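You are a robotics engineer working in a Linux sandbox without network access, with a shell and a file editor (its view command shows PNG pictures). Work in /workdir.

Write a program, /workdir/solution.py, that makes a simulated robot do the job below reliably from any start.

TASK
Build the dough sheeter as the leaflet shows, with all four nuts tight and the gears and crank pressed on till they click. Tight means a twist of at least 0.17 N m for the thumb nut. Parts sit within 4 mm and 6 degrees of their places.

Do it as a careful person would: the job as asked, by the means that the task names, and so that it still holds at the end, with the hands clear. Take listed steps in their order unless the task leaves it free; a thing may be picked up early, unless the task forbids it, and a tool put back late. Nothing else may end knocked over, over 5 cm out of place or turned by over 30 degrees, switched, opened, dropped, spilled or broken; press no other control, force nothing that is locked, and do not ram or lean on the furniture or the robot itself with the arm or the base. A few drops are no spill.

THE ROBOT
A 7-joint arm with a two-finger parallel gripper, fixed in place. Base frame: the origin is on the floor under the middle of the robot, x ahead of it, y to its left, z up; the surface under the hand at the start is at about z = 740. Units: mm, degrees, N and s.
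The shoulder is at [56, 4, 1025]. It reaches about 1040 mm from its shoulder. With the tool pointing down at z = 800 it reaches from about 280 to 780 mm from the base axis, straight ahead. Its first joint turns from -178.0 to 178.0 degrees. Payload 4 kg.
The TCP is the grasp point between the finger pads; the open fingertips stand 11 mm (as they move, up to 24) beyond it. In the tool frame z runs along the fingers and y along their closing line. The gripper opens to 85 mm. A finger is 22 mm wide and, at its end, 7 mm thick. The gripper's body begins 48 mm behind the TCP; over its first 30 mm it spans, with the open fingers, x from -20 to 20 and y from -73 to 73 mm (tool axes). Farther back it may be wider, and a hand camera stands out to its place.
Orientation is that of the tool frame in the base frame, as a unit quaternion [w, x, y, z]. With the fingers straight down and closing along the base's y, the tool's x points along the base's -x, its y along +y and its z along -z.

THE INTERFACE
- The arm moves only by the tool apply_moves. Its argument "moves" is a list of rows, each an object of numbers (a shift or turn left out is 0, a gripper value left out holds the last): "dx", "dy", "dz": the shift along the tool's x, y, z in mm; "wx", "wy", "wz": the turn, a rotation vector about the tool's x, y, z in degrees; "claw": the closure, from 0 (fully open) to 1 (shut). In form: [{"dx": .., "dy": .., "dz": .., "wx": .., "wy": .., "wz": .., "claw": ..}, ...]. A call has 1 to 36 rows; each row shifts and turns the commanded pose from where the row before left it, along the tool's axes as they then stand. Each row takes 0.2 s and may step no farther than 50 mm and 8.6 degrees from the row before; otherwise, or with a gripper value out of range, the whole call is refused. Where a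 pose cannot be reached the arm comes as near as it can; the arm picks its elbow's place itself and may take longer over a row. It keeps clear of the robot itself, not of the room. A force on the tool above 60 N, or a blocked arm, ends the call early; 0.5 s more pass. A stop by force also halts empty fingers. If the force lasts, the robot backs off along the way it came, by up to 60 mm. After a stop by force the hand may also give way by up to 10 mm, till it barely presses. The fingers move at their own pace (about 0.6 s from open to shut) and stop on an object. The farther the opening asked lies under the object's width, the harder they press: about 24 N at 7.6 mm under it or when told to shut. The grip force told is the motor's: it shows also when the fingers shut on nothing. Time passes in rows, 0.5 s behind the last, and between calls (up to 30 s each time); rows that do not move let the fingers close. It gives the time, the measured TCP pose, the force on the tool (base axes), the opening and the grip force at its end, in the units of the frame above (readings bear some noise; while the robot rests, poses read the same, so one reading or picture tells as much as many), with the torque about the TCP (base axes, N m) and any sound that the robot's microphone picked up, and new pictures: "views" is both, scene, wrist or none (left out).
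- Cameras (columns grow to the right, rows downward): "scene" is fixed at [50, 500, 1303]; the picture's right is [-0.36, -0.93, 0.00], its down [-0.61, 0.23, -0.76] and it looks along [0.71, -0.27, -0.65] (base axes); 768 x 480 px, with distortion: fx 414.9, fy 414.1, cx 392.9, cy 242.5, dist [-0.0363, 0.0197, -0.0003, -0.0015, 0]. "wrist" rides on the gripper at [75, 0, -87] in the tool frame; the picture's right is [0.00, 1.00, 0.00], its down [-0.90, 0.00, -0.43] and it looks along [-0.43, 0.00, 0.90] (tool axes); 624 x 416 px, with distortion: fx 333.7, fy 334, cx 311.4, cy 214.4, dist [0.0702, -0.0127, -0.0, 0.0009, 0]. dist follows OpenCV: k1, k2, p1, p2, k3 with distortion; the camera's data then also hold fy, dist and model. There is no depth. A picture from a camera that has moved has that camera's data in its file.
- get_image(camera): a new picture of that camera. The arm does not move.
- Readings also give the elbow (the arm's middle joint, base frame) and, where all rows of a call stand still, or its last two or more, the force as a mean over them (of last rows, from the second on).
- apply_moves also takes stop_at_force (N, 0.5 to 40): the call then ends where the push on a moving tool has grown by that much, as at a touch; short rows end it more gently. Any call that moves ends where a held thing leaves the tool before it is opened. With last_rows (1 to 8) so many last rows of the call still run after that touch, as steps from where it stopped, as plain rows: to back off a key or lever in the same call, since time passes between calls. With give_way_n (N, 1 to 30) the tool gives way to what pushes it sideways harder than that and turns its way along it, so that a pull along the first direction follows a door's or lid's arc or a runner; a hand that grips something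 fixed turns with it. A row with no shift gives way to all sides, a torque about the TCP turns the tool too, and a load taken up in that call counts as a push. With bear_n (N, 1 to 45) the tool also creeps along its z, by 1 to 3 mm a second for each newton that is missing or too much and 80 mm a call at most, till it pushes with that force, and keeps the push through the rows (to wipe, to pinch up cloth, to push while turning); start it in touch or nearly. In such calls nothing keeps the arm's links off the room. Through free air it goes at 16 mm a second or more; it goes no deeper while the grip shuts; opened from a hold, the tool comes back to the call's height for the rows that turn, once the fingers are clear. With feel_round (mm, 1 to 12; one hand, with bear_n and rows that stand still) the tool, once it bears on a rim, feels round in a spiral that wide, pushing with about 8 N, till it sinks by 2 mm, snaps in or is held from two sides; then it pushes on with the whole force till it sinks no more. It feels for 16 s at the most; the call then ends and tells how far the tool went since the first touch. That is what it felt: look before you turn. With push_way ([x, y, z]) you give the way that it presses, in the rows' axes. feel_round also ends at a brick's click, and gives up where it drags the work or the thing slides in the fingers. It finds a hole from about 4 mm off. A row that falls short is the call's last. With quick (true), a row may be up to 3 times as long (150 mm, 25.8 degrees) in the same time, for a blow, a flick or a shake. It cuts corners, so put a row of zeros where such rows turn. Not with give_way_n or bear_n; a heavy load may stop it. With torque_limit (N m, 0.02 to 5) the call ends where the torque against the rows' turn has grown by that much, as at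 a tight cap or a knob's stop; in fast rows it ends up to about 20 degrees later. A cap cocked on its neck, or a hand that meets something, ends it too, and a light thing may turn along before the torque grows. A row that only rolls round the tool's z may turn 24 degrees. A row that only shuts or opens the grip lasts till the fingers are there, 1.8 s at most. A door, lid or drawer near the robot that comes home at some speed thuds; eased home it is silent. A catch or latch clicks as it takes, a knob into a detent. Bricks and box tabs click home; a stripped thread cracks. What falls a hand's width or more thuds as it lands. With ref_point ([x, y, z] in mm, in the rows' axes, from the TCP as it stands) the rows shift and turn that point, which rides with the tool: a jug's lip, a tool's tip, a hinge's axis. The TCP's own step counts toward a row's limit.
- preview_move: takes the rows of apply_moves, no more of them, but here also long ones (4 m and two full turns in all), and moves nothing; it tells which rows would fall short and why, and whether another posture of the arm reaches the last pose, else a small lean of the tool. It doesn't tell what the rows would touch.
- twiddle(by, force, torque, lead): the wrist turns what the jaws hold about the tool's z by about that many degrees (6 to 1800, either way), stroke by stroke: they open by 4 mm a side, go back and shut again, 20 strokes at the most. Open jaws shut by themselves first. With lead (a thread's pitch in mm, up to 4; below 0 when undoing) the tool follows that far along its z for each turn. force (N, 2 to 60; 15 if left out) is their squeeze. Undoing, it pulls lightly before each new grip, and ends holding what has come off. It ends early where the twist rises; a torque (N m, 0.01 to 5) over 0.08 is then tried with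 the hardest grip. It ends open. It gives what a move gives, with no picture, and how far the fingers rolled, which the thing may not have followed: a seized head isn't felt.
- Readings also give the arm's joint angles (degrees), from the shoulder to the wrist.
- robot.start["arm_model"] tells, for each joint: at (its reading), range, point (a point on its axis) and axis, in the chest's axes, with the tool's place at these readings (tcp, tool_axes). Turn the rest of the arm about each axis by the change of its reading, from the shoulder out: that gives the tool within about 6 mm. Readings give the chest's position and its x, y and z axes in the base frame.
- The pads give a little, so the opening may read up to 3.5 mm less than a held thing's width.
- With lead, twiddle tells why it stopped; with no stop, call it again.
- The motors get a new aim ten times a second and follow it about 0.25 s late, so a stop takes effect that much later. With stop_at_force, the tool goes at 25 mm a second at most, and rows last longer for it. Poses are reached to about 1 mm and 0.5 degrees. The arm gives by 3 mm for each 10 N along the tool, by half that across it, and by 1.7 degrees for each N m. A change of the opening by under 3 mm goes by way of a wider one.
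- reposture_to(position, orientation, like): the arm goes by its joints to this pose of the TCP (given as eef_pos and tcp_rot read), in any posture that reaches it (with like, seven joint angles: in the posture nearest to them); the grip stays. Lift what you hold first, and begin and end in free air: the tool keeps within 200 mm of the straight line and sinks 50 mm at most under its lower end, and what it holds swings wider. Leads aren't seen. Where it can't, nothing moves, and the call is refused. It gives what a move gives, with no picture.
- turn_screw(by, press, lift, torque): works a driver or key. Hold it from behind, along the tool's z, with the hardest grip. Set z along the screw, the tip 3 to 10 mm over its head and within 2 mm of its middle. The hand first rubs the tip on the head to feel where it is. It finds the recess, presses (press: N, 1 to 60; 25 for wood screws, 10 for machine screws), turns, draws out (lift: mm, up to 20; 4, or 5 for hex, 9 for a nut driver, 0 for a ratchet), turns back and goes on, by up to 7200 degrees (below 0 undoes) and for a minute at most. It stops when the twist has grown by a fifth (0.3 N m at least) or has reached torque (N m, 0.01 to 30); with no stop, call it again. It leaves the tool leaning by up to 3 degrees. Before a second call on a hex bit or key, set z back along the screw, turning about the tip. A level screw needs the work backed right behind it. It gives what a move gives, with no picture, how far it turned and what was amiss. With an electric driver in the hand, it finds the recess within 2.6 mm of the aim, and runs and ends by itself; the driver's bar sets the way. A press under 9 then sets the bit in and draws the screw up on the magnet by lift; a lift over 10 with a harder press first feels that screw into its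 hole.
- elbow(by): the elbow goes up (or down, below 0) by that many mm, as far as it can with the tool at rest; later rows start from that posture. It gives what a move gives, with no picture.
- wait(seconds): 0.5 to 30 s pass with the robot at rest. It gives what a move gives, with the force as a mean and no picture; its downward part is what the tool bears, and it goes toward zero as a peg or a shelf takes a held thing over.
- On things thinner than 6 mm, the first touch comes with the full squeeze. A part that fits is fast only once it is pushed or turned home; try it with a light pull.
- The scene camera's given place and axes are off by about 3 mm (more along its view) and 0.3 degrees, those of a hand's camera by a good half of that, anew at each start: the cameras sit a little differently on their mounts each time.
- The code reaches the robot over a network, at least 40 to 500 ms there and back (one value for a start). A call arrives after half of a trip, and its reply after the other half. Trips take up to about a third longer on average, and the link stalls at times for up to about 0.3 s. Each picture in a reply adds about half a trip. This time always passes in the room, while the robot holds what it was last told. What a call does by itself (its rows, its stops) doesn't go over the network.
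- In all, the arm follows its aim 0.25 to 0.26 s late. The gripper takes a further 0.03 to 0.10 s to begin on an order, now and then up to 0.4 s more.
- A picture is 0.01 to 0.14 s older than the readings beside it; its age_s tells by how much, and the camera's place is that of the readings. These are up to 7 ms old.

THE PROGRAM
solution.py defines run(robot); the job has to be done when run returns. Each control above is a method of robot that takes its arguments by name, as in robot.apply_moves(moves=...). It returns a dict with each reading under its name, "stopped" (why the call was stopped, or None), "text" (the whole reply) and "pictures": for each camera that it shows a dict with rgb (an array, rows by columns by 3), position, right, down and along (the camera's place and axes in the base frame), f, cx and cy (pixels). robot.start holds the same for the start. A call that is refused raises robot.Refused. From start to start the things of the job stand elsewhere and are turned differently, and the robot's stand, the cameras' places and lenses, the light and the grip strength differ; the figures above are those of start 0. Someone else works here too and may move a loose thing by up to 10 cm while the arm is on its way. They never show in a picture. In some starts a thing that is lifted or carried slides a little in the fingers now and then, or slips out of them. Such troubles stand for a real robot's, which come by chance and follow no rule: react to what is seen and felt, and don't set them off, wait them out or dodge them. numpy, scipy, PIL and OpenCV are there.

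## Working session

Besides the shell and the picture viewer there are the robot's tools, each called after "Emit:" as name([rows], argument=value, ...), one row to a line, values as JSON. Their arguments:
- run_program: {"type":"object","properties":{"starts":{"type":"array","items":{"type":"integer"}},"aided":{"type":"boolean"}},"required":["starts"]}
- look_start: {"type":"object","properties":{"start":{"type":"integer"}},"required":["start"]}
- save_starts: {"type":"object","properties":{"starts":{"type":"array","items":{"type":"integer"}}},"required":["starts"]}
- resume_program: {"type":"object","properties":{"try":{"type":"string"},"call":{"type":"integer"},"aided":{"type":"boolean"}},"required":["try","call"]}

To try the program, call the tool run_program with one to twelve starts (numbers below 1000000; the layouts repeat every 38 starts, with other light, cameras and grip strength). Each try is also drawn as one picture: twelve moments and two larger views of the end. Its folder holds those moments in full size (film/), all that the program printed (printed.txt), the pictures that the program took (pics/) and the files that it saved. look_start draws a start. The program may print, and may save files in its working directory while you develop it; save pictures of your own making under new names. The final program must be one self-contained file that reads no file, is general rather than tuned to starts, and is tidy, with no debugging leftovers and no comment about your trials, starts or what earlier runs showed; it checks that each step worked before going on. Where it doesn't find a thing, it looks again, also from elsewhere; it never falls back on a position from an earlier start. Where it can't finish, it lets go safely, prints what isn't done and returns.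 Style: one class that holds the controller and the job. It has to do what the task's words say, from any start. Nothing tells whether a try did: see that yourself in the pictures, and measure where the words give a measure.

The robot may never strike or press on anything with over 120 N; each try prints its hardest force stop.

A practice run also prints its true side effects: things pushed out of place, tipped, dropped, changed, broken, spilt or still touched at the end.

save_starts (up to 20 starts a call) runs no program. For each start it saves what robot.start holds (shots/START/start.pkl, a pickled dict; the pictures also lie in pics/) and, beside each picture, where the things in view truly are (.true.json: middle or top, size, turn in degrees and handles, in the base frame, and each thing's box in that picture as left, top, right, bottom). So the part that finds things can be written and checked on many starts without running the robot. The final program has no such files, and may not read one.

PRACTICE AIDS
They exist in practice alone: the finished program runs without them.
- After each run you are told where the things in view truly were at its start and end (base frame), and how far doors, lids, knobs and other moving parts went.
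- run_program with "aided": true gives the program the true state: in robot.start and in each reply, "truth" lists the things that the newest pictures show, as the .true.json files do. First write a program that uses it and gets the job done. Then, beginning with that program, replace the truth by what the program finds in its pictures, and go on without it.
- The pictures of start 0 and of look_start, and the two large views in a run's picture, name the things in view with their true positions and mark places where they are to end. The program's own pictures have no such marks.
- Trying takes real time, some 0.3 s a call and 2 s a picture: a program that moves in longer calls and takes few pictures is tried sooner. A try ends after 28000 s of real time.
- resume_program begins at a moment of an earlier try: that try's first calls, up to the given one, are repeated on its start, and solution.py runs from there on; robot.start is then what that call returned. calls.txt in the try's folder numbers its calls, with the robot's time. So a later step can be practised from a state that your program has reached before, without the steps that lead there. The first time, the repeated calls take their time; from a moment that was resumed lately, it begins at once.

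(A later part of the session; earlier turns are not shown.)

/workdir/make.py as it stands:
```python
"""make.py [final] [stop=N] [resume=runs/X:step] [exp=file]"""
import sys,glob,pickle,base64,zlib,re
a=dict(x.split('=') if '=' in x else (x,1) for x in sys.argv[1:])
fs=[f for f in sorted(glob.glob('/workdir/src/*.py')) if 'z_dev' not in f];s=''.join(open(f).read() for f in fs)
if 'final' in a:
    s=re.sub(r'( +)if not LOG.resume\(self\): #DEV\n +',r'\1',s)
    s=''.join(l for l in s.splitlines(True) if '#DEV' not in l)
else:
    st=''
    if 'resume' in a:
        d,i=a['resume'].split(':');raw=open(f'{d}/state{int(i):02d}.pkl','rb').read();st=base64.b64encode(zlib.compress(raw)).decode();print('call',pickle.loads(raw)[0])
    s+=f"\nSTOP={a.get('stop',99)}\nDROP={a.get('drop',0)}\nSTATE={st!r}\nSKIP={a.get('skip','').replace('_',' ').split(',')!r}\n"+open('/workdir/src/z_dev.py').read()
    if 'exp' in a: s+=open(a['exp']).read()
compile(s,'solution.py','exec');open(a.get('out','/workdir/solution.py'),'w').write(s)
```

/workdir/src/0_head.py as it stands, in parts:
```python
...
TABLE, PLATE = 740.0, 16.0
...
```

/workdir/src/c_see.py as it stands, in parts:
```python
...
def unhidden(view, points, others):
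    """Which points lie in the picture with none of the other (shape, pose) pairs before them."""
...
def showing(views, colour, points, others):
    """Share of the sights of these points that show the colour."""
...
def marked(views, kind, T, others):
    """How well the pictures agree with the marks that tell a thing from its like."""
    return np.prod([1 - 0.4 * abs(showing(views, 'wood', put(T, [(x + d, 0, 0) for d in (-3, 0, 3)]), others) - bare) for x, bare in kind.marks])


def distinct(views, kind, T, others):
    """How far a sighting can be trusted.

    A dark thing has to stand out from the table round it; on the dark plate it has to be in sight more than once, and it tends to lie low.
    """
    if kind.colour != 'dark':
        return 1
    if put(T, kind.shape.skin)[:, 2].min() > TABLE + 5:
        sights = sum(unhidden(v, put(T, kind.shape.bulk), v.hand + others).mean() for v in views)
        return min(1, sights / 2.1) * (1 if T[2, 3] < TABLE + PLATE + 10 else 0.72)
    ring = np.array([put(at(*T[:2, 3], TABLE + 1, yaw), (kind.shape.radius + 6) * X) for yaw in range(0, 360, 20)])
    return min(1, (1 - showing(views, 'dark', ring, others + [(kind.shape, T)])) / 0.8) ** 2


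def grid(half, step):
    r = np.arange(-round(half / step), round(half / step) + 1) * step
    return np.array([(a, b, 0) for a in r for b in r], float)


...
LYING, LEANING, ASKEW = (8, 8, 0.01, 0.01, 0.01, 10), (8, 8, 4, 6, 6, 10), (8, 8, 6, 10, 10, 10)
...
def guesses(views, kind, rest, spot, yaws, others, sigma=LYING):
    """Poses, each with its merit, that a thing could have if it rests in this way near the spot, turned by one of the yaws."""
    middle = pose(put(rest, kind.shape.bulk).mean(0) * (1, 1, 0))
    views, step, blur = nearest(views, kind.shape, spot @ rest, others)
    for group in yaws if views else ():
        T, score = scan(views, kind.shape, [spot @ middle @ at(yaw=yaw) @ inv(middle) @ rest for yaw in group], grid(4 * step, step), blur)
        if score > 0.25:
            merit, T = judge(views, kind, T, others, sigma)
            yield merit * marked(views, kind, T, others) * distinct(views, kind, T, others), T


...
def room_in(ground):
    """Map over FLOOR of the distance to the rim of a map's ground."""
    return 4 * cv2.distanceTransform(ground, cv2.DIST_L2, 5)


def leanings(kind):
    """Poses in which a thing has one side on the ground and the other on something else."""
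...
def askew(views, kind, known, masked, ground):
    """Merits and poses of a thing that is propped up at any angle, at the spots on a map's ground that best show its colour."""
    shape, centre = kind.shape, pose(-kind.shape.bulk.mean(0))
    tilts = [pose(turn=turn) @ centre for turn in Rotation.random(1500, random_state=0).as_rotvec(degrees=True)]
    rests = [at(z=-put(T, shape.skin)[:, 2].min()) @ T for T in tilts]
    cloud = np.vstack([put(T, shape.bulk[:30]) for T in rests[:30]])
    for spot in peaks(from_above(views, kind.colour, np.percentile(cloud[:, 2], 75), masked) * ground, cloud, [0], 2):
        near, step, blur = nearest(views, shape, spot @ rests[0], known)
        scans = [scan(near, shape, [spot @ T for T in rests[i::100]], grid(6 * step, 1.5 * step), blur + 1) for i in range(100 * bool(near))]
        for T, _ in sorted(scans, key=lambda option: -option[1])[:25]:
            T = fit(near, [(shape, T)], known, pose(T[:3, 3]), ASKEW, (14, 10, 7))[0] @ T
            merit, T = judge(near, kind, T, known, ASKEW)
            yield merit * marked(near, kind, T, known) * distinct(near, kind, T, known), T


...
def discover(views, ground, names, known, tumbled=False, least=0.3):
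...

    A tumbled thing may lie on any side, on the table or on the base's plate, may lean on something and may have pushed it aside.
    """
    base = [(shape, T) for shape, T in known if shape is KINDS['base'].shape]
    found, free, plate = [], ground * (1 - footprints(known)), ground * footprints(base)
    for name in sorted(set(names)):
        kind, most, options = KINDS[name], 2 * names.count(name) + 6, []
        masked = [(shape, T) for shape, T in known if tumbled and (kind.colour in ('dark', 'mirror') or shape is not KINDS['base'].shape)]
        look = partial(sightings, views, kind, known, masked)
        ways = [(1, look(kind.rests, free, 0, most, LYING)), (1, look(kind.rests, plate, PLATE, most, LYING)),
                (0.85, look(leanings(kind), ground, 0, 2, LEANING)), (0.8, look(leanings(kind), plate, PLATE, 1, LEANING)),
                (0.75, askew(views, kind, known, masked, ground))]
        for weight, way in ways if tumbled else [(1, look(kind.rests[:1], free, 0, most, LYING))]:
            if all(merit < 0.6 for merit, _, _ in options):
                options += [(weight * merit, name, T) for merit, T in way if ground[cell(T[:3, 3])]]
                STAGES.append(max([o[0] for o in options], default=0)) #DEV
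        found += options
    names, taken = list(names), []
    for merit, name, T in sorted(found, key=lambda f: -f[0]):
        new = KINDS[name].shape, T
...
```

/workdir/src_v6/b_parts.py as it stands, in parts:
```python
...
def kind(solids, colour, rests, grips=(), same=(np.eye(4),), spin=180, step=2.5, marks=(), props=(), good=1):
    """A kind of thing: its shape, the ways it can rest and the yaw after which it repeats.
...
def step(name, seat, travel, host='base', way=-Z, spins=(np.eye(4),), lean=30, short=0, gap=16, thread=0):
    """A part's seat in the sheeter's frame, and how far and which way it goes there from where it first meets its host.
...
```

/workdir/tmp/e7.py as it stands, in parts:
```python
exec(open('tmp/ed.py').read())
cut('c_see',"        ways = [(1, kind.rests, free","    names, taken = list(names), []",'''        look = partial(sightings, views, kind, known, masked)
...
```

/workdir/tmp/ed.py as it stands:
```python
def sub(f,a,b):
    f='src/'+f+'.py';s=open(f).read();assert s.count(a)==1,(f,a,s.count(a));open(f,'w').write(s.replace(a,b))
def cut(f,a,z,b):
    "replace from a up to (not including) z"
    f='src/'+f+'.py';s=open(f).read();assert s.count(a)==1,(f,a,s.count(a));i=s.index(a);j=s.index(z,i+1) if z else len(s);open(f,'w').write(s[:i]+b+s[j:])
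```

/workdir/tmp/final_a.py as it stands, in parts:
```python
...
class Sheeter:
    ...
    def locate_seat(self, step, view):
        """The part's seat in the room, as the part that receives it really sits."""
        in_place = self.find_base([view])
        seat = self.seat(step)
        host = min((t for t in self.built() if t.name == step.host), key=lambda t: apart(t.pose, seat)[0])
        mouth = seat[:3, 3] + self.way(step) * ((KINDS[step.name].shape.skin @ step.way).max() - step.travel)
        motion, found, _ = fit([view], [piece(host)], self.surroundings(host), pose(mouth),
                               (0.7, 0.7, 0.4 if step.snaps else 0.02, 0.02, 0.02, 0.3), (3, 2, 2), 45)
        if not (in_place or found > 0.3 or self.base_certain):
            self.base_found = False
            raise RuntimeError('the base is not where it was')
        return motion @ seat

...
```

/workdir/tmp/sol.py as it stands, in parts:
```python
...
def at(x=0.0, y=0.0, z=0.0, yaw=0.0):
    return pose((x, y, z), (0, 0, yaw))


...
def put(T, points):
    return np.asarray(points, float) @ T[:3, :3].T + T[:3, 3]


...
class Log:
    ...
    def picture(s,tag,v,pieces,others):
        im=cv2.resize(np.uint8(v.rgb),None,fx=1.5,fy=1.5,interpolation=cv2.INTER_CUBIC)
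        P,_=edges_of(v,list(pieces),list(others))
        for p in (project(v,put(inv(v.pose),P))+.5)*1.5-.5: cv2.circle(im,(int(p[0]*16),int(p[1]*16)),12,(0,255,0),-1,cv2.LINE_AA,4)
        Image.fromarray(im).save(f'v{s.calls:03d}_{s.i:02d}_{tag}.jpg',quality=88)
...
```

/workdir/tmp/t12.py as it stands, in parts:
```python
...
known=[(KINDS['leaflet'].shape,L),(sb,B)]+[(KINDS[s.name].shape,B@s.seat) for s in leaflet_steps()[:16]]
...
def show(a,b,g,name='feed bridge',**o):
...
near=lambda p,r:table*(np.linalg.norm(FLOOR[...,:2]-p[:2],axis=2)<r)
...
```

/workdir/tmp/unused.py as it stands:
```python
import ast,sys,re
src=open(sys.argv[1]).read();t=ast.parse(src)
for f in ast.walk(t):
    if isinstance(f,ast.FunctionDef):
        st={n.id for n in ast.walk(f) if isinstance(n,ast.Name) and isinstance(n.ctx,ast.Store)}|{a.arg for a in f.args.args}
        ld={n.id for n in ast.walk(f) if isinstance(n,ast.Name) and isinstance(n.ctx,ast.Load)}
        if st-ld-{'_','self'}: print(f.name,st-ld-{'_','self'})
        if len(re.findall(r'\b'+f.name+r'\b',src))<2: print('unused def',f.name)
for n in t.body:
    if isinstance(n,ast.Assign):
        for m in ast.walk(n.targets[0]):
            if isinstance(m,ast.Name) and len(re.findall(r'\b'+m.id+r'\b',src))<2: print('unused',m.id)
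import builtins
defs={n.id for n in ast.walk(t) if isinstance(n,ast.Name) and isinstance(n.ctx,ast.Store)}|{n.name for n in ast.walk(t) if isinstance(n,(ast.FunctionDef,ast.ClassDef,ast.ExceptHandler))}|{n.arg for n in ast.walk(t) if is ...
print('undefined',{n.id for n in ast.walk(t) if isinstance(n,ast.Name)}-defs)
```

View /workdir/tmp/a.png

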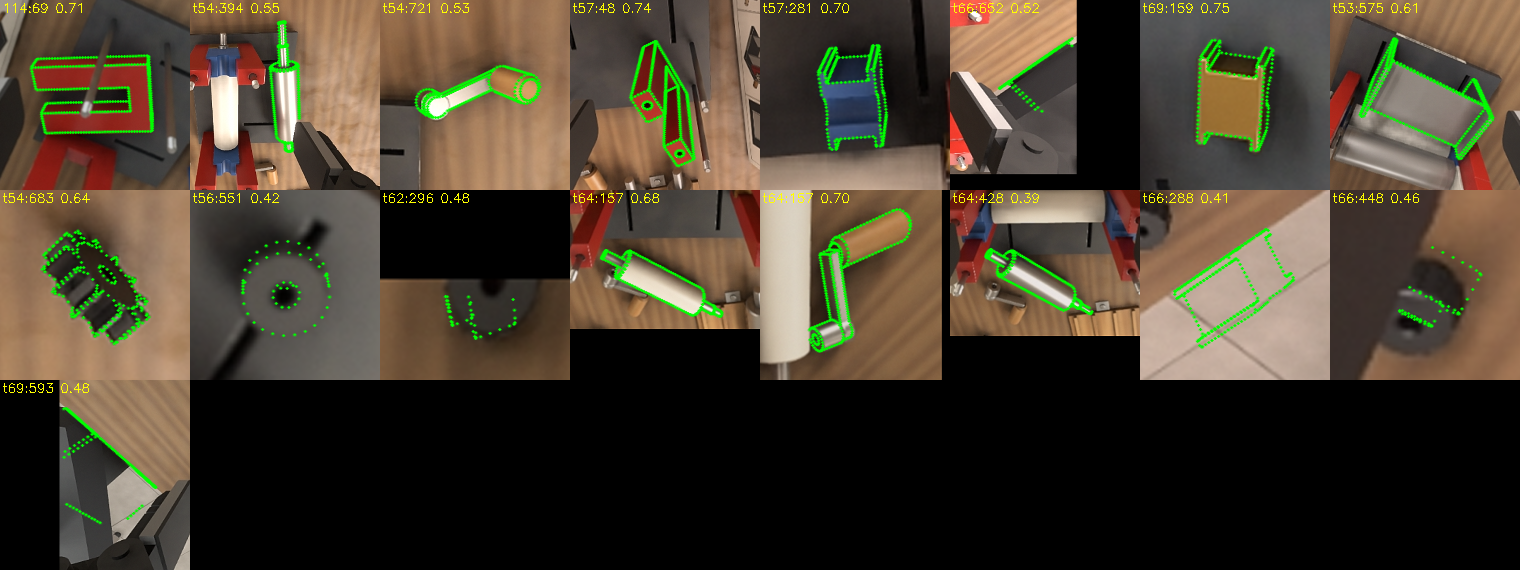

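```bash
cd /workdir && export OMP_NUM_THREADS=1 && cat > tmp/e8.py <<'EOF'
exec(open('tmp/ed.py').read())
cut('c_see',"def distinct(","def grid(",'''def trust(views, kind, T, others, tilted):
    """How far a sighting can be trusted; that of a tilted thing needs more than one picture.

    A dark thing has to stand out from the table round it; on the dark plate it has to be in sight twice, and it tends to lie low.
    """
    sights = sum(unhidden(v, put(T, kind.shape.bulk), v.hand + others).mean() for v in views)
    weight = marked(views, kind, T, others) * (min(1, sights / 1.5) if tilted else 1)
    if kind.colour != 'dark':
        return weight
    if put(T, kind.shape.skin)[:, 2].min() > TABLE + 5:
        return min(1, sights / 2.1) * (1 if T[2, 3] < TABLE + PLATE + 10 else 0.72)
    ring = np.array([put(at(*T[:2, 3], TABLE + 1, yaw), (kind.shape.radius + 6) * X) for yaw in range(0, 360, 20)])
    return weight * min(1, (1 - showing(views, 'dark', ring, others + [(kind.shape, T)])) / 0.8) ** 2


''')
sub('c_see',"merit * marked(views, kind, T, others) * distinct(views, kind, T, others), T","merit * trust(views, kind, T, others, sigma != LYING), T")
sub('c_see',"merit * marked(near, kind, T, known) * distinct(near, kind, T, known), T","merit * trust(near, kind, T, known, True), T")
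EOF
python3 tmp/e8.py; cp tmp/o0.txt tmp/p0.txt; cp tmp/o1.txt tmp/p1.txt
(timeout 400 python3 tmp/t15.py 0 > tmp/o0.txt 2>&1 & timeout 400 python3 tmp/t15.py 1 > tmp/o1.txt 2>&1; wait); f(){ cat $1 $2 | sed 's/\.0\([],]\)/\1/g;s/\] [0-9]* \[/] [/' | cut -c1-170; }; diff <(f tmp/p0.txt tmp/p1.txt) <(f tmp/o0.txt tmp/o1.txt) | grep '^>'; python3 tmp/t12.py 2>&1 | grep -A1 taken
cat > tmp/t16.py <<'EOF'
exec(open('tmp/t12.py').read())
known.append((k.shape,show(610,612,ground*near(np.array([560,30]),220))[0][0]))
for a,b in((610,612),(614,620),(616,618),(610,645),(610,651)): show(a,b,ground*near(np.array([560,30]),220),'white gear')
show(564,566,ground*near(np.array([280,26]),112))
EOF
python3 tmp/t16.py x | grep -A1 taken
```

```text
> ......024:62 412 ['crank'] [0.   0.   0.08 0.08 0.08] []
> ..024:66 652 ['feed bridge'] [0.17 0.32 0.32 0.32 0.32] []
> ...024:59 519 ['feed bridge'] [0.15 0.16 0.16 0.16 0.27] []
> 024:62 296 ['thumb nut'] [0.47 0.47 0.47 0.47 0.47] [([417, 307, 748], [0, -0, 1])]
> .024:66 288 ['top bearing'] [0.19 0.19 0.32 0.32 0.32] [([243, 346, 764], [0.6, 0.8, 0])]
> 024:66 448 ['thumb nut'] [0.   0.26 0.26 0.26 0.26] []
> ...024:69 593 ['feed bridge'] [0.28 0.28 0.28 0.28 0.28] []
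535 537 12 taken 1
   [560.  12. 810.] [0.56 0.   0.83] m 0.58 found 0.77 seen 373 0
--
535 562 21 taken 1
   [307.  27. 813.] [-0.8   0.6  -0.09] m 0.38 found 0.33 seen 514 0
--
564 566 4 taken 0
   [301. -26. 810.] [-0.97  0.26 -0.  ] m 0.18 found 0.21 seen 287 False
--
610 612 2 taken 1
   [552.  -3. 802.] [-1.  0. -0.] m 0.75 found 0.78 seen 284 0
610 612 2 taken 1
   [552.  -3. 802.] [-1.  0. -0.] m 0.75 found 0.78 seen 284 0
--
610 612 8 taken 1
   [ 601. -128.  764.] [0. 0. 1.] m 0.33 found 0.40 seen 231 0
--
614 620 12 taken 1
   [524.  22. 751.] [-1.    0.03  0.04] m 0.56 found 0.66 seen 369 0
--
616 618 6 taken 1
   [524.  23. 751.] [-1.   -0.06  0.  ] m 0.50 found 0.67 seen 213 0
--
610 645 13 taken 1
   [524.  22. 751.] [-1.   -0.02  0.05] m 0.58 found 0.68 seen 596 0
--
610 651 14 taken 1
   [524.  22. 751.] [-1.    0.06  0.03] m 0.58 found 0.68 seen 759 0
--
564 566 1 taken 0
```

```bash
cd /workdir && export OMP_NUM_THREADS=1 && cat > tmp/e9.py <<'EOF'
exec(open('tmp/ed.py').read())
sub('c_see',"        look = partial(sightings, views, kind, known, masked)\n","        look, inner = partial(sightings, views, kind, known, masked), room_in(ground) > 0.7 * kind.shape.radius\n")
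sub('c_see',"look(leanings(kind), ground, 0, 2","look(leanings(kind), inner, 0, 2")
sub('c_see',"askew(views, kind, known, masked, ground))]","askew(views, kind, known, masked, inner))]")
EOF
python3 tmp/e9.py; python3 tmp/t12.py 2>&1 | grep -A1 taken | grep -v '^--'
for d in runs/023_* runs/024_*; do echo -n "${d: -3}: "; awk '/STEP 1[678]/{p=1; printf "| "} /STEP 19/{p=0} p && /\] base /{b=$(NF-2)"/"$NF} p && /\] host /{printf "%s h%s/%s ", b, $(NF-2), $NF}' $d/log.txt; echo; done
python3 - <<'EOF'
import subprocess
for s in(166,171):
    L=[l.split() for l in open(f'/workdir/runs/026_start{s}/calls.txt')]
    print(s,[l[0] for l in L if l[3]=='get_image'][-16:])
EOF
```

```text
535 537 11 taken 1
   [560.  12. 810.] [0.56 0.   0.83] m 0.58 found 0.77 seen 373 0
535 562 17 taken 1
   [559.  13. 810.] [ 0.56 -0.    0.83] m 0.59 found 0.70 seen 1101 0
564 566 0 taken 0
610 612 1 taken 1
   [552.  -3. 802.] [-1.  0. -0.] m 0.75 found 0.78 seen 284 0
114: | 0.56/144 h0.46/39 | 0.48/225 h0.47/25 | 0.49/128 h0.00/0 
116: | 0.50/144 h0.44/35 | 0.46/229 h0.40/25 | 0.48/130 h0.00/0 
118: | 0.51/211 h0.00/0 | 0.47/235 h0.42/25 | 
122: | 0.44/146 h0.35/36 | 0.47/226 h0.44/25 | 0.33/113 h0.00/0 
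125: | 0.30/257 h0.00/0 0.35/256 h0.00/0 | 0.29/457 h0.57/39 | 0.66/111 h0.00/0 
126: | 0.45/126 h0.33/15 | 0.49/220 h0.44/24 | 0.46/113 h0.00/0 
127: | 0.51/141 h0.39/34 | 0.48/299 h0.49/12 | 0.51/128 h0.00/0 
131: | 0.52/147 h0.46/35 | 0.46/236 h0.35/21 | 0.45/136 h0.00/0 
134: | 0.36/268 h0.00/0 | 0.35/478 h0.46/37 | 0.30/233 h0.12/13 0.32/210 h0.12/12 
143: | 0.45/274 h0.00/0 | 0.52/232 h0.43/25 | 0.58/137 h0.00/0 
146: | 0.56/146 h0.47/35 | 0.49/226 h0.46/26 | 0.50/133 h0.00/0 
148: | 0.60/139 h0.53/38 | 0.55/249 h0.44/26 | 0.67/126 h0.00/0 
t53: | 0.46/261 h0.24/3 | 0.49/506 h0.54/33 | 0.39/221 h0.32/21 
t54: | 0.53/143 h0.45/36 | 0.60/229 h0.45/25 | 0.62/173 h0.00/0 
t56: 
t57: | 0.46/229 h0.00/0 | 0.53/644 h0.50/38 | 0.37/254 h0.22/13 
t59: | 0.56/128 h0.39/14 | 0.62/261 h0.46/26 | 0.63/130 h0.00/0 
t60: | 0.44/224 h0.00/0 | 0.52/244 h0.46/25 | 0.34/281 h0.12/24 
t61: 
t62: | 0.59/137 h0.44/37 | 0.53/223 h0.45/25 | 0.53/136 h0.00/0 
t64: | 0.53/146 h0.34/35 0.53/145 h0.34/39 0.48/138 h0.30/38 0.41/142 h0.26/40 0.47/141 h0.32/37 0.44/148 h0.27/40 0.49/142 h0.35/37 0.48/143 h0.31/38 0.47/137 h0.30/38 0.48/140 h0.27/38 0.51/141 h0.30/38 0.52/141 h0.35/37 0.51/147 h0.33/37 0.47/141 h0.32/37 0.48/148 h0.31/39 0.48/143 h0.32/33 0.48/145 h0.29/38 0.49/144 h0.33/40 0.48/146 h0.33/40 0.48/144 h0.28/37 0.48/147 h0.34/37 0.49/144 h0.35/36 0.48/143 h0.32/38 0.49/144 h0.32/37 0.51/143 h0.33/38 0.49/145 h0.33/41 0.48/145 h0.29/38 0.48/139 h0.28/36 0.49/140 h0.29/41 0.50/140 h0.30/38 0.47/142 h0.27/40 
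t66: | 0.41/352 h0.40/22 | 0.61/623 h0.52/37 | 0.66/133 h0.00/0 
t69: | 0.49/143 h0.00/0 | 0.52/464 h0.54/31 | 0.46/343 h0.06/13 
t71: | 0.56/145 h0.46/37 | 0.50/240 h0.39/22 | 0.68/138 h0.00/0 
166 ['544', '546', '554', '563', '565', '573', '582', '584', '586', '588', '595', '606', '608', '610', '618', '628']
171 ['542', '551', '554', '561', '570', '572', '580', '588', '590', '592', '594', '602', '611', '613', '621', '632']
```

```bash
cd /workdir && export OMP_NUM_THREADS=1 && cat > tmp/e10.py <<'EOF'
exec(open('tmp/ed.py').read())
sub('f_job','''"""The part's seat in the room, as the part that receives it really sits."""''','''"""The part's seat in the room, as the part that receives it really sits; a part that snaps on may hide most of the sheeter."""''')
sub('f_job',"found > 0.3 or self.base_certain):","found > 0.3 or self.base_certain or step.snaps):")
EOF
python3 tmp/e10.py; rm -rf src_v8; cp -r src src_v8; python3 make.py final out=tmp/final.py; python3 tmp/unused.py tmp/final.py; python3 make.py
```

```text
unused def __init__
undefined set()
```

Emit:
run_program(starts=[182,118,166,171])

```text
start 182: the program ran to its end; ended at 1862 s after 658 calls; force stops 0; side effects: none; picture: runs/027_start182/film.png
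truly, at the start (base frame, mm): sheeter base middle [529.0, 157.0, 821.0], turned -91.0 degrees; slotted cheek middle [683.0, 242.0, 800.0], turned -48.0 degrees; cap bar middle [374.0, 494.0, 748.0], turned -77.0 degrees; low bronze bearing middle [557.0, 484.0, 750.0], turned 144.0 degrees; gap block middle [405.0, 110.0, 761.0], turned -175.0 degrees; top bearing middle [321.0, 330.0, 757.0], turned -19.0 degrees; slotted cheek middle [504.0, 317.0, 800.0], turned -89.0 degrees; cap bar middle [435.0, 629.0, 748.0], turned 21.0 degrees; low bronze bearing middle [357.0, 56.0, 750.0], turned 173.0 degrees; gap block middle [593.0, 387.0, 761.0], turned 74.0 degrees; top bearing middle [399.0, 396.0, 757.0], turned -157.0 degrees; white roller middle [560.0, -188.0, 766.0], turned -180.0 degrees; steel roller middle [632.0, -195.0, 766.0], turned 180.0 degrees; feed bridge middle [633.0, -11.0, 785.0], turned 10.0 degrees; thumb nut middle [493.0, 492.0, 748.0], turned -124.0 degrees; thumb nut middle [660.0, 357.0, 748.0], turned -24.0 degrees
truly, at the end (base frame, mm): sheeter base middle [529.0, 157.0, 821.0], turned -91.0 degrees; slotted cheek middle [556.0, 75.0, 817.0], turned 89.0 degrees; cap bar middle [560.0, 239.0, 885.0], turned -91.0 degrees; low bronze bearing middle [559.0, 239.0, 789.0], turned 89.0 degrees; gap block middle [557.0, 75.0, 820.0], turned 89.0 degrees; top bearing middle [557.0, 75.0, 859.0], turned -91.0 degrees; slotted cheek middle [560.0, 238.0, 817.0], turned -91.0 degrees; cap bar middle [556.0, 75.0, 885.0], turned -91.0 degrees; low bronze bearing middle [557.0, 75.0, 789.0], turned 89.0 degrees; gap block middle [560.0, 239.0, 820.0], turned 89.0 degrees; top bearing middle [560.0, 239.0, 859.0], turned 89.0 degrees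; white roller middle [558.0, 150.0, 799.0], turned 179.0 degrees; steel roller middle [559.0, 142.0, 842.0], turned 179.0 degrees; feed bridge middle [491.0, 158.0, 793.0], turned 89.0 degrees; thumb nut middle [589.0, 238.0, 901.0], turned -170.0 degrees; thumb nut middle [529.0, 239.0, 901.0], turned -68.0 degrees
Trouble with the cap bar: the fingers missed the cap bar.
Trouble with the thumb nut: the thumb nut slipped out.
Trouble with the feed bridge: the feed bridge has slid too far in the fingers.
The sheeter is built.
step 20 real 2450 6:slid; 10:fingers missed cap bar; 14:thumb nut slipped out; 19:slid; 19:feed bridge has slid too far in fingers

start 118: the program ran to its end; ended at 1881 s after 635 calls; force stops 0; side effects: none; picture: runs/027_start118/film.png
truly, at the start (base frame, mm): sheeter base middle [573.0, -5.0, 821.0], turned 90.0 degrees; slotted cheek middle [584.0, 172.0, 800.0], turned -74.0 degrees; cap bar middle [670.0, 387.0, 748.0], turned 140.0 degrees; low bronze bearing middle [409.0, 132.0, 750.0], turned 4.0 degrees; gap block middle [426.0, 278.0, 761.0], turned -51.0 degrees; top bearing middle [317.0, 228.0, 757.0], turned -31.0 degrees; slotted cheek middle [484.0, 385.0, 800.0], turned -95.0 degrees; cap bar middle [420.0, 514.0, 748.0], turned -170.0 degrees; low bronze bearing middle [336.0, 52.0, 750.0], turned 169.0 degrees; gap block middle [363.0, 506.0, 761.0], turned 109.0 degrees; top bearing middle [288.0, 448.0, 757.0], turned 168.0 degrees; white roller middle [510.0, -238.0, 766.0], turned -180.0 degrees; steel roller middle [582.0, -245.0, 766.0], turned 180.0 degrees; feed bridge middle [383.0, -265.0, 785.0], turned 49.0 degrees; thumb nut middle [310.0, 325.0, 748.0], turned 176.0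 degrees; thumb nut middle [507.0, 542.0, 748.0], turned 44.0 degrees
truly, at the end (base frame, mm): sheeter base middle [572.0, -5.0, 821.0], turned 90.0 degrees; slotted cheek middle [544.0, -86.0, 817.0], turned 90.0 degrees; cap bar middle [544.0, -86.0, 885.0], turned 90.0 degrees; top bearing middle [544.0, -87.0, 859.0], turned -90.0 degrees; slotted cheek middle [544.0, 77.0, 817.0], turned -90.0 degrees; cap bar middle [545.0, 77.0, 885.0], turned 90.0 degrees; top bearing middle [544.0, 76.0, 859.0], turned 90.0 degrees; white roller middle [544.0, 2.0, 799.0], turned 180.0 degrees; steel roller middle [544.0, 10.0, 842.0], turned 0.0 degrees; feed bridge middle [610.0, -5.0, 793.0], turned 90.0 degrees; thumb nut middle [513.0, -87.0, 901.0], turned 83.0 degrees; thumb nut middle [514.0, 77.0, 901.0], turned -47.0 degrees; thumb nut middle [574.0, 77.0, 901.0], turned -80.0 degrees; thumb nut middle [573.0, -87.0, 901.0], turned 0.0 degrees; white gear middle [545.0, 100.0, 799.0], turned 180.0 degrees; black gear middle [544.0, 100.0, 842.0], turned 0.0 degrees
Trouble with the thumb nut: the thumb nut slipped out.
Trouble with the thumb nut: the thumb nut slipped out.
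The sheeter is built.
step 20 real 2439 9:slid; 10:slid; 14:thumb nut slipped out; 14:thumb nut slipped out

start 166: the program ran to its end; ended at 1839 s after 629 calls; force stops 0; side effects: none; picture: runs/027_start166/film.png
truly, at the start (base frame, mm): sheeter base middle [496.0, 70.0, 821.0], turned 158.0 degrees; slotted cheek middle [558.0, 238.0, 800.0], turned -54.0 degrees; cap bar middle [624.0, 475.0, 748.0], turned 107.0 degrees; low bronze bearing middle [280.0, 119.0, 750.0], turned -1.0 degrees; gap block middle [492.0, 590.0, 761.0], turned -72.0 degrees; top bearing middle [339.0, 325.0, 757.0], turned 141.0 degrees; slotted cheek middle [551.0, 307.0, 800.0], turned -79.0 degrees; cap bar middle [434.0, 392.0, 748.0], turned 66.0 degrees; low bronze bearing middle [295.0, 438.0, 750.0], turned -119.0 degrees; gap block middle [390.0, 500.0, 761.0], turned -45.0 degrees; top bearing middle [280.0, 252.0, 757.0], turned 5.0 degrees; white roller middle [510.0, -238.0, 766.0], turned -180.0 degrees; steel roller middle [582.0, -245.0, 766.0], turned 180.0 degrees; feed bridge middle [329.0, -386.0, 785.0], turned -64.0 degrees; thumb nut middle [708.0, 453.0, 748.0], turned 27.0 degrees; thumb nut middle [424.0, 562.0, 748.0], turned -72.0 degrees
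truly, at the end (base frame, mm): sheeter base middle [496.0, 70.0, 821.0], turned 158.0 degrees; slotted cheek middle [561.0, 13.0, 817.0], turned -22.0 degrees; cap bar middle [410.0, 73.0, 885.0], turned 158.0 degrees; low bronze bearing middle [561.0, 12.0, 789.0], turned -22.0 degrees; gap block middle [409.0, 73.0, 820.0], turned -22.0 degrees; top bearing middle [409.0, 73.0, 859.0], turned 158.0 degrees; slotted cheek middle [409.0, 73.0, 817.0], turned 158.0 degrees; cap bar middle [561.0, 13.0, 885.0], turned 158.0 degrees; low bronze bearing middle [409.0, 73.0, 789.0], turned 158.0 degrees; gap block middle [561.0, 13.0, 820.0], turned -22.0 degrees; top bearing middle [561.0, 13.0, 859.0], turned -22.0 degrees; white roller middle [479.0, 46.0, 799.0], turned -112.0 degrees; steel roller middle [471.0, 48.0, 842.0], turned 68.0 degrees; feed bridge middle [510.0, 105.0, 793.0], turned -22.0 degrees; thumb nut middle [420.0, 102.0, 901.0], turned -78.0 degrees; thumb nut middle [398.0, 46.0, 901.0], turned -164.0 degrees
The sheeter is built.
step 20 real 2305

start 171: the program ran to its end; ended at 1928 s after 648 calls; force stops 0; side effects: none; picture: runs/027_start171/film.png
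truly, at the start (base frame, mm): sheeter base middle [547.0, 169.0, 821.0], turned 176.0 degrees; slotted cheek middle [557.0, 339.0, 800.0], turned -87.0 degrees; cap bar middle [734.0, 468.0, 748.0], turned 52.0 degrees; low bronze bearing middle [537.0, 590.0, 750.0], turned 143.0 degrees; gap block middle [353.0, 384.0, 761.0], turned 77.0 degrees; top bearing middle [329.0, 462.0, 757.0], turned 35.0 degrees; slotted cheek middle [520.0, 437.0, 800.0], turned -69.0 degrees; cap bar middle [427.0, 589.0, 748.0], turned 145.0 degrees; low bronze bearing middle [457.0, 314.0, 750.0], turned 116.0 degrees; gap block middle [370.0, 280.0, 761.0], turned -6.0 degrees; top bearing middle [404.0, 456.0, 757.0], turned 141.0 degrees; white roller middle [510.0, -138.0, 766.0], turned -180.0 degrees; steel roller middle [582.0, -145.0, 766.0], turned 180.0 degrees; feed bridge middle [351.0, -155.0, 785.0], turned -15.0 degrees; thumb nut middle [505.0, 495.0, 748.0], turned -104.0 degrees; thumb nut middle [261.0, 461.0, 748.0], turned 177.0 degrees
truly, at the end (base frame, mm): sheeter base middle [547.0, 169.0, 821.0], turned 176.0 degrees; slotted cheek middle [626.0, 133.0, 817.0], turned 176.0 degrees; cap bar middle [626.0, 135.0, 885.0], turned -4.0 degrees; gap block middle [463.0, 145.0, 820.0], turned 176.0 degrees; top bearing middle [463.0, 145.0, 859.0], turned -4.0 degrees; slotted cheek middle [463.0, 146.0, 817.0], turned 176.0 degrees; cap bar middle [463.0, 146.0, 885.0], turned 176.0 degrees; low bronze bearing middle [627.0, 134.0, 789.0], turned 176.0 degrees; gap block middle [627.0, 134.0, 820.0], turned -4.0 degrees; top bearing middle [627.0, 134.0, 859.0], turned 176.0 degrees; white roller middle [538.0, 140.0, 799.0], turned -94.0 degrees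; steel roller middle [530.0, 140.0, 842.0], turned 86.0 degrees; feed bridge middle [549.0, 206.0, 793.0], turned 175.0 degrees; thumb nut middle [624.0, 104.0, 901.0], turned 152.0 degrees; thumb nut middle [465.0, 176.0, 901.0], turned 88.0 degrees; thumb nut middle [461.0, 116.0, 901.0], turned -176.0 degrees
Trouble with the cheek: the cheek slipped out.
Trouble with the thumb nut: the thumb nut slipped out.
The sheeter is built.
step 20 real 2281 0:slid; 1:cheek slipped out; 5:slid; 10:slid; 12:slid; 15:thumb nut slipped out
```

```bash
cd /workdir; uptime; ps aux --sort=-%cpu | head -5 | cut -c1-150; diff -r src src_v8 && echo same; ls runs | tail -5; for s in 182 118 166 171; do echo "$s snaps $(grep -c 'snap\|click' runs/027_start$s/log.txt) torque $(grep -c 'torque asked for' runs/027_start$s/log.txt) tb $(grep -c Traceback runs/027_start$s/log.txt)"; grep STEP runs/027_start$s/log.txt | awk '{printf "%s/%s ", $2,$3}'; echo; done; for d in runs/026_*; do echo -n "${d: -3} $(stat -c %y $d/printed.txt | cut -c12-16) $(stat -c %y $d/pics/000_wrist.png | cut -c12-16); "; done
```

```text
 17:32:53 up  5:03,  0 users,  load average: 0.00, 0.05, 0.10
USER       PID %CPU %MEM    VSZ   RSS TTY      STAT START   TIME COMMAND
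root       447  0.7  0.0      0     0 ?        I    12:29   2:10 [kdamond.0]
root         1  0.5  0.3  65844 13396 ?        S<Ll 12:29   1:40 /process_api --firecracker-init --addr 0.0.0.0:2024 --max-ws-buffer-size 32768 --bloc
root      3696  0.0  0.0      0     0 ?        I    16:27   0:01 [kworker/1:1-virtio_vsock]
same
026_start189
027_start118
027_start166
027_start171
027_start182
182 snaps 3 torque 7 tb 0
66s/93r] 112s/143r] 154s/191r] 196s/243r] 237s/302r] 276s/335r] 310s/360r] 360s/402r] 396s/425r] 428s/449r] 464s/476r] 532s/520r] 569s/553r] 800s/825r] 1040s/1181r] 1351s/1785r] 1636s/2195r] 1707s/2270r] 1738s/2309r] 1774s/2350r] 1844s/2434r] 
118 snaps 3 torque 7 tb 0
62s/92r] 112s/143r] 155s/191r] 201s/252r] 244s/307r] 285s/340r] 343s/390r] 383s/418r] 426s/449r] 462s/477r] 503s/509r] 542s/544r] 579s/571r] 812s/847r] 1052s/1190r] 1428s/1812r] 1684s/2197r] 1724s/2251r] 1770s/2313r] 1821s/2377r] 1860s/2423r] 
166 snaps 3 torque 4 tb 0
62s/90r] 108s/140r] 149s/186r] 220s/278r] 266s/328r] 304s/351r] 344s/380r] 408s/422r] 447s/447r] 485s/474r] 522s/501r] 561s/532r] 598s/561r] 845s/824r] 1125s/1172r] 1397s/1737r] 1647s/2090r] 1688s/2137r] 1742s/2192r] 1783s/2247r] 1821s/2292r] 
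171 snaps 3 torque 6 tb 0
64s/90r] 121s/153r] 200s/239r] 244s/296r] 315s/353r] 353s/376r] 396s/407r] 435s/434r] 474s/460r] 511s/485r] 550s/513r] 635s/571r] 670s/597r] 934s/878r] 1174s/1202r] 1434s/1729r] 1739s/2083r] 1783s/2133r] 1830s/2175r] 1869s/2221r] 1910s/2267r] 
153 16:05 00:00; 155 16:02 00:00; 157 16:02 00:00; 159 16:00 00:00; 161 16:00 00:00; 166 16:07 00:00; 171 16:04 00:00; 175 16:06 00:00; 178 16:03 00:00; 182 16:25 00:00; 185 16:06 00:00; 189 15:59 00:00; 
```

```bash
cd /workdir && export OMP_NUM_THREADS=1 && python3 make.py final && python3 tmp/unused.py solution.py; grep -n "LOG\|DEV\|REJECT\|MERITS\|STAGES\|truth\|open(" solution.py; grep -c "^class " solution.py; sed -n '/^def discover/,/^def like_wood/p' solution.py; python3 -c "import solution"; cp solution.py tmp/final_b.py; ls runs | grep -E "start(196|200|205|208|211|214|217|221|225|226)$"
```

```text
unused def __init__
undefined set()
1
def discover(views, ground, names, known, tumbled=False, least=0.3):
    """Poses of things of the named kinds on a map's ground, apart from the known (shape, pose) pairs; the surest first.

    A tumbled thing may lie on any side, on the table or on the base's plate, may lean on something and may have pushed it aside.
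    """
    base = [(shape, T) for shape, T in known if shape is KINDS['base'].shape]
    found, free, plate = [], ground * (1 - footprints(known)), ground * footprints(base)
    for name in sorted(set(names)):
        kind, most, options = KINDS[name], 2 * names.count(name) + 6, []
        masked = [(shape, T) for shape, T in known if tumbled and (kind.colour in ('dark', 'mirror') or shape is not KINDS['base'].shape)]
        look, inner = partial(sightings, views, kind, known, masked), room_in(ground) > 0.7 * kind.shape.radius
        ways = [(1, look(kind.rests, free, 0, most, LYING)), (1, look(kind.rests, plate, PLATE, most, LYING)),
                (0.85, look(leanings(kind), inner, 0, 2, LEANING)), (0.8, look(leanings(kind), plate, PLATE, 1, LEANING)),
                (0.75, askew(views, kind, known, masked, inner))]
        for weight, way in ways if tumbled else [(1, look(kind.rests[:1], free, 0, most, LYING))]:
            if all(merit < 0.6 for merit, _, _ in options):
                options += [(weight * merit, name, T) for merit, T in way if ground[cell(T[:3, 3])]]
        found += options
    names, taken = list(names), []
    for merit, name, T in sorted(found, key=lambda f: -f[0]):
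        new = KINDS[name].shape, T
        if merit > least and name in names and not any(overlap(new, (KINDS[n].shape, U)) for n, U in taken):
            if all(tumbled and merit > 0.5 and gone(views, other) for other in known if overlap(new, other)):
                names.remove(name)
                taken.append((name, T))
    return taken


def like_wood(pixels, wood):
```

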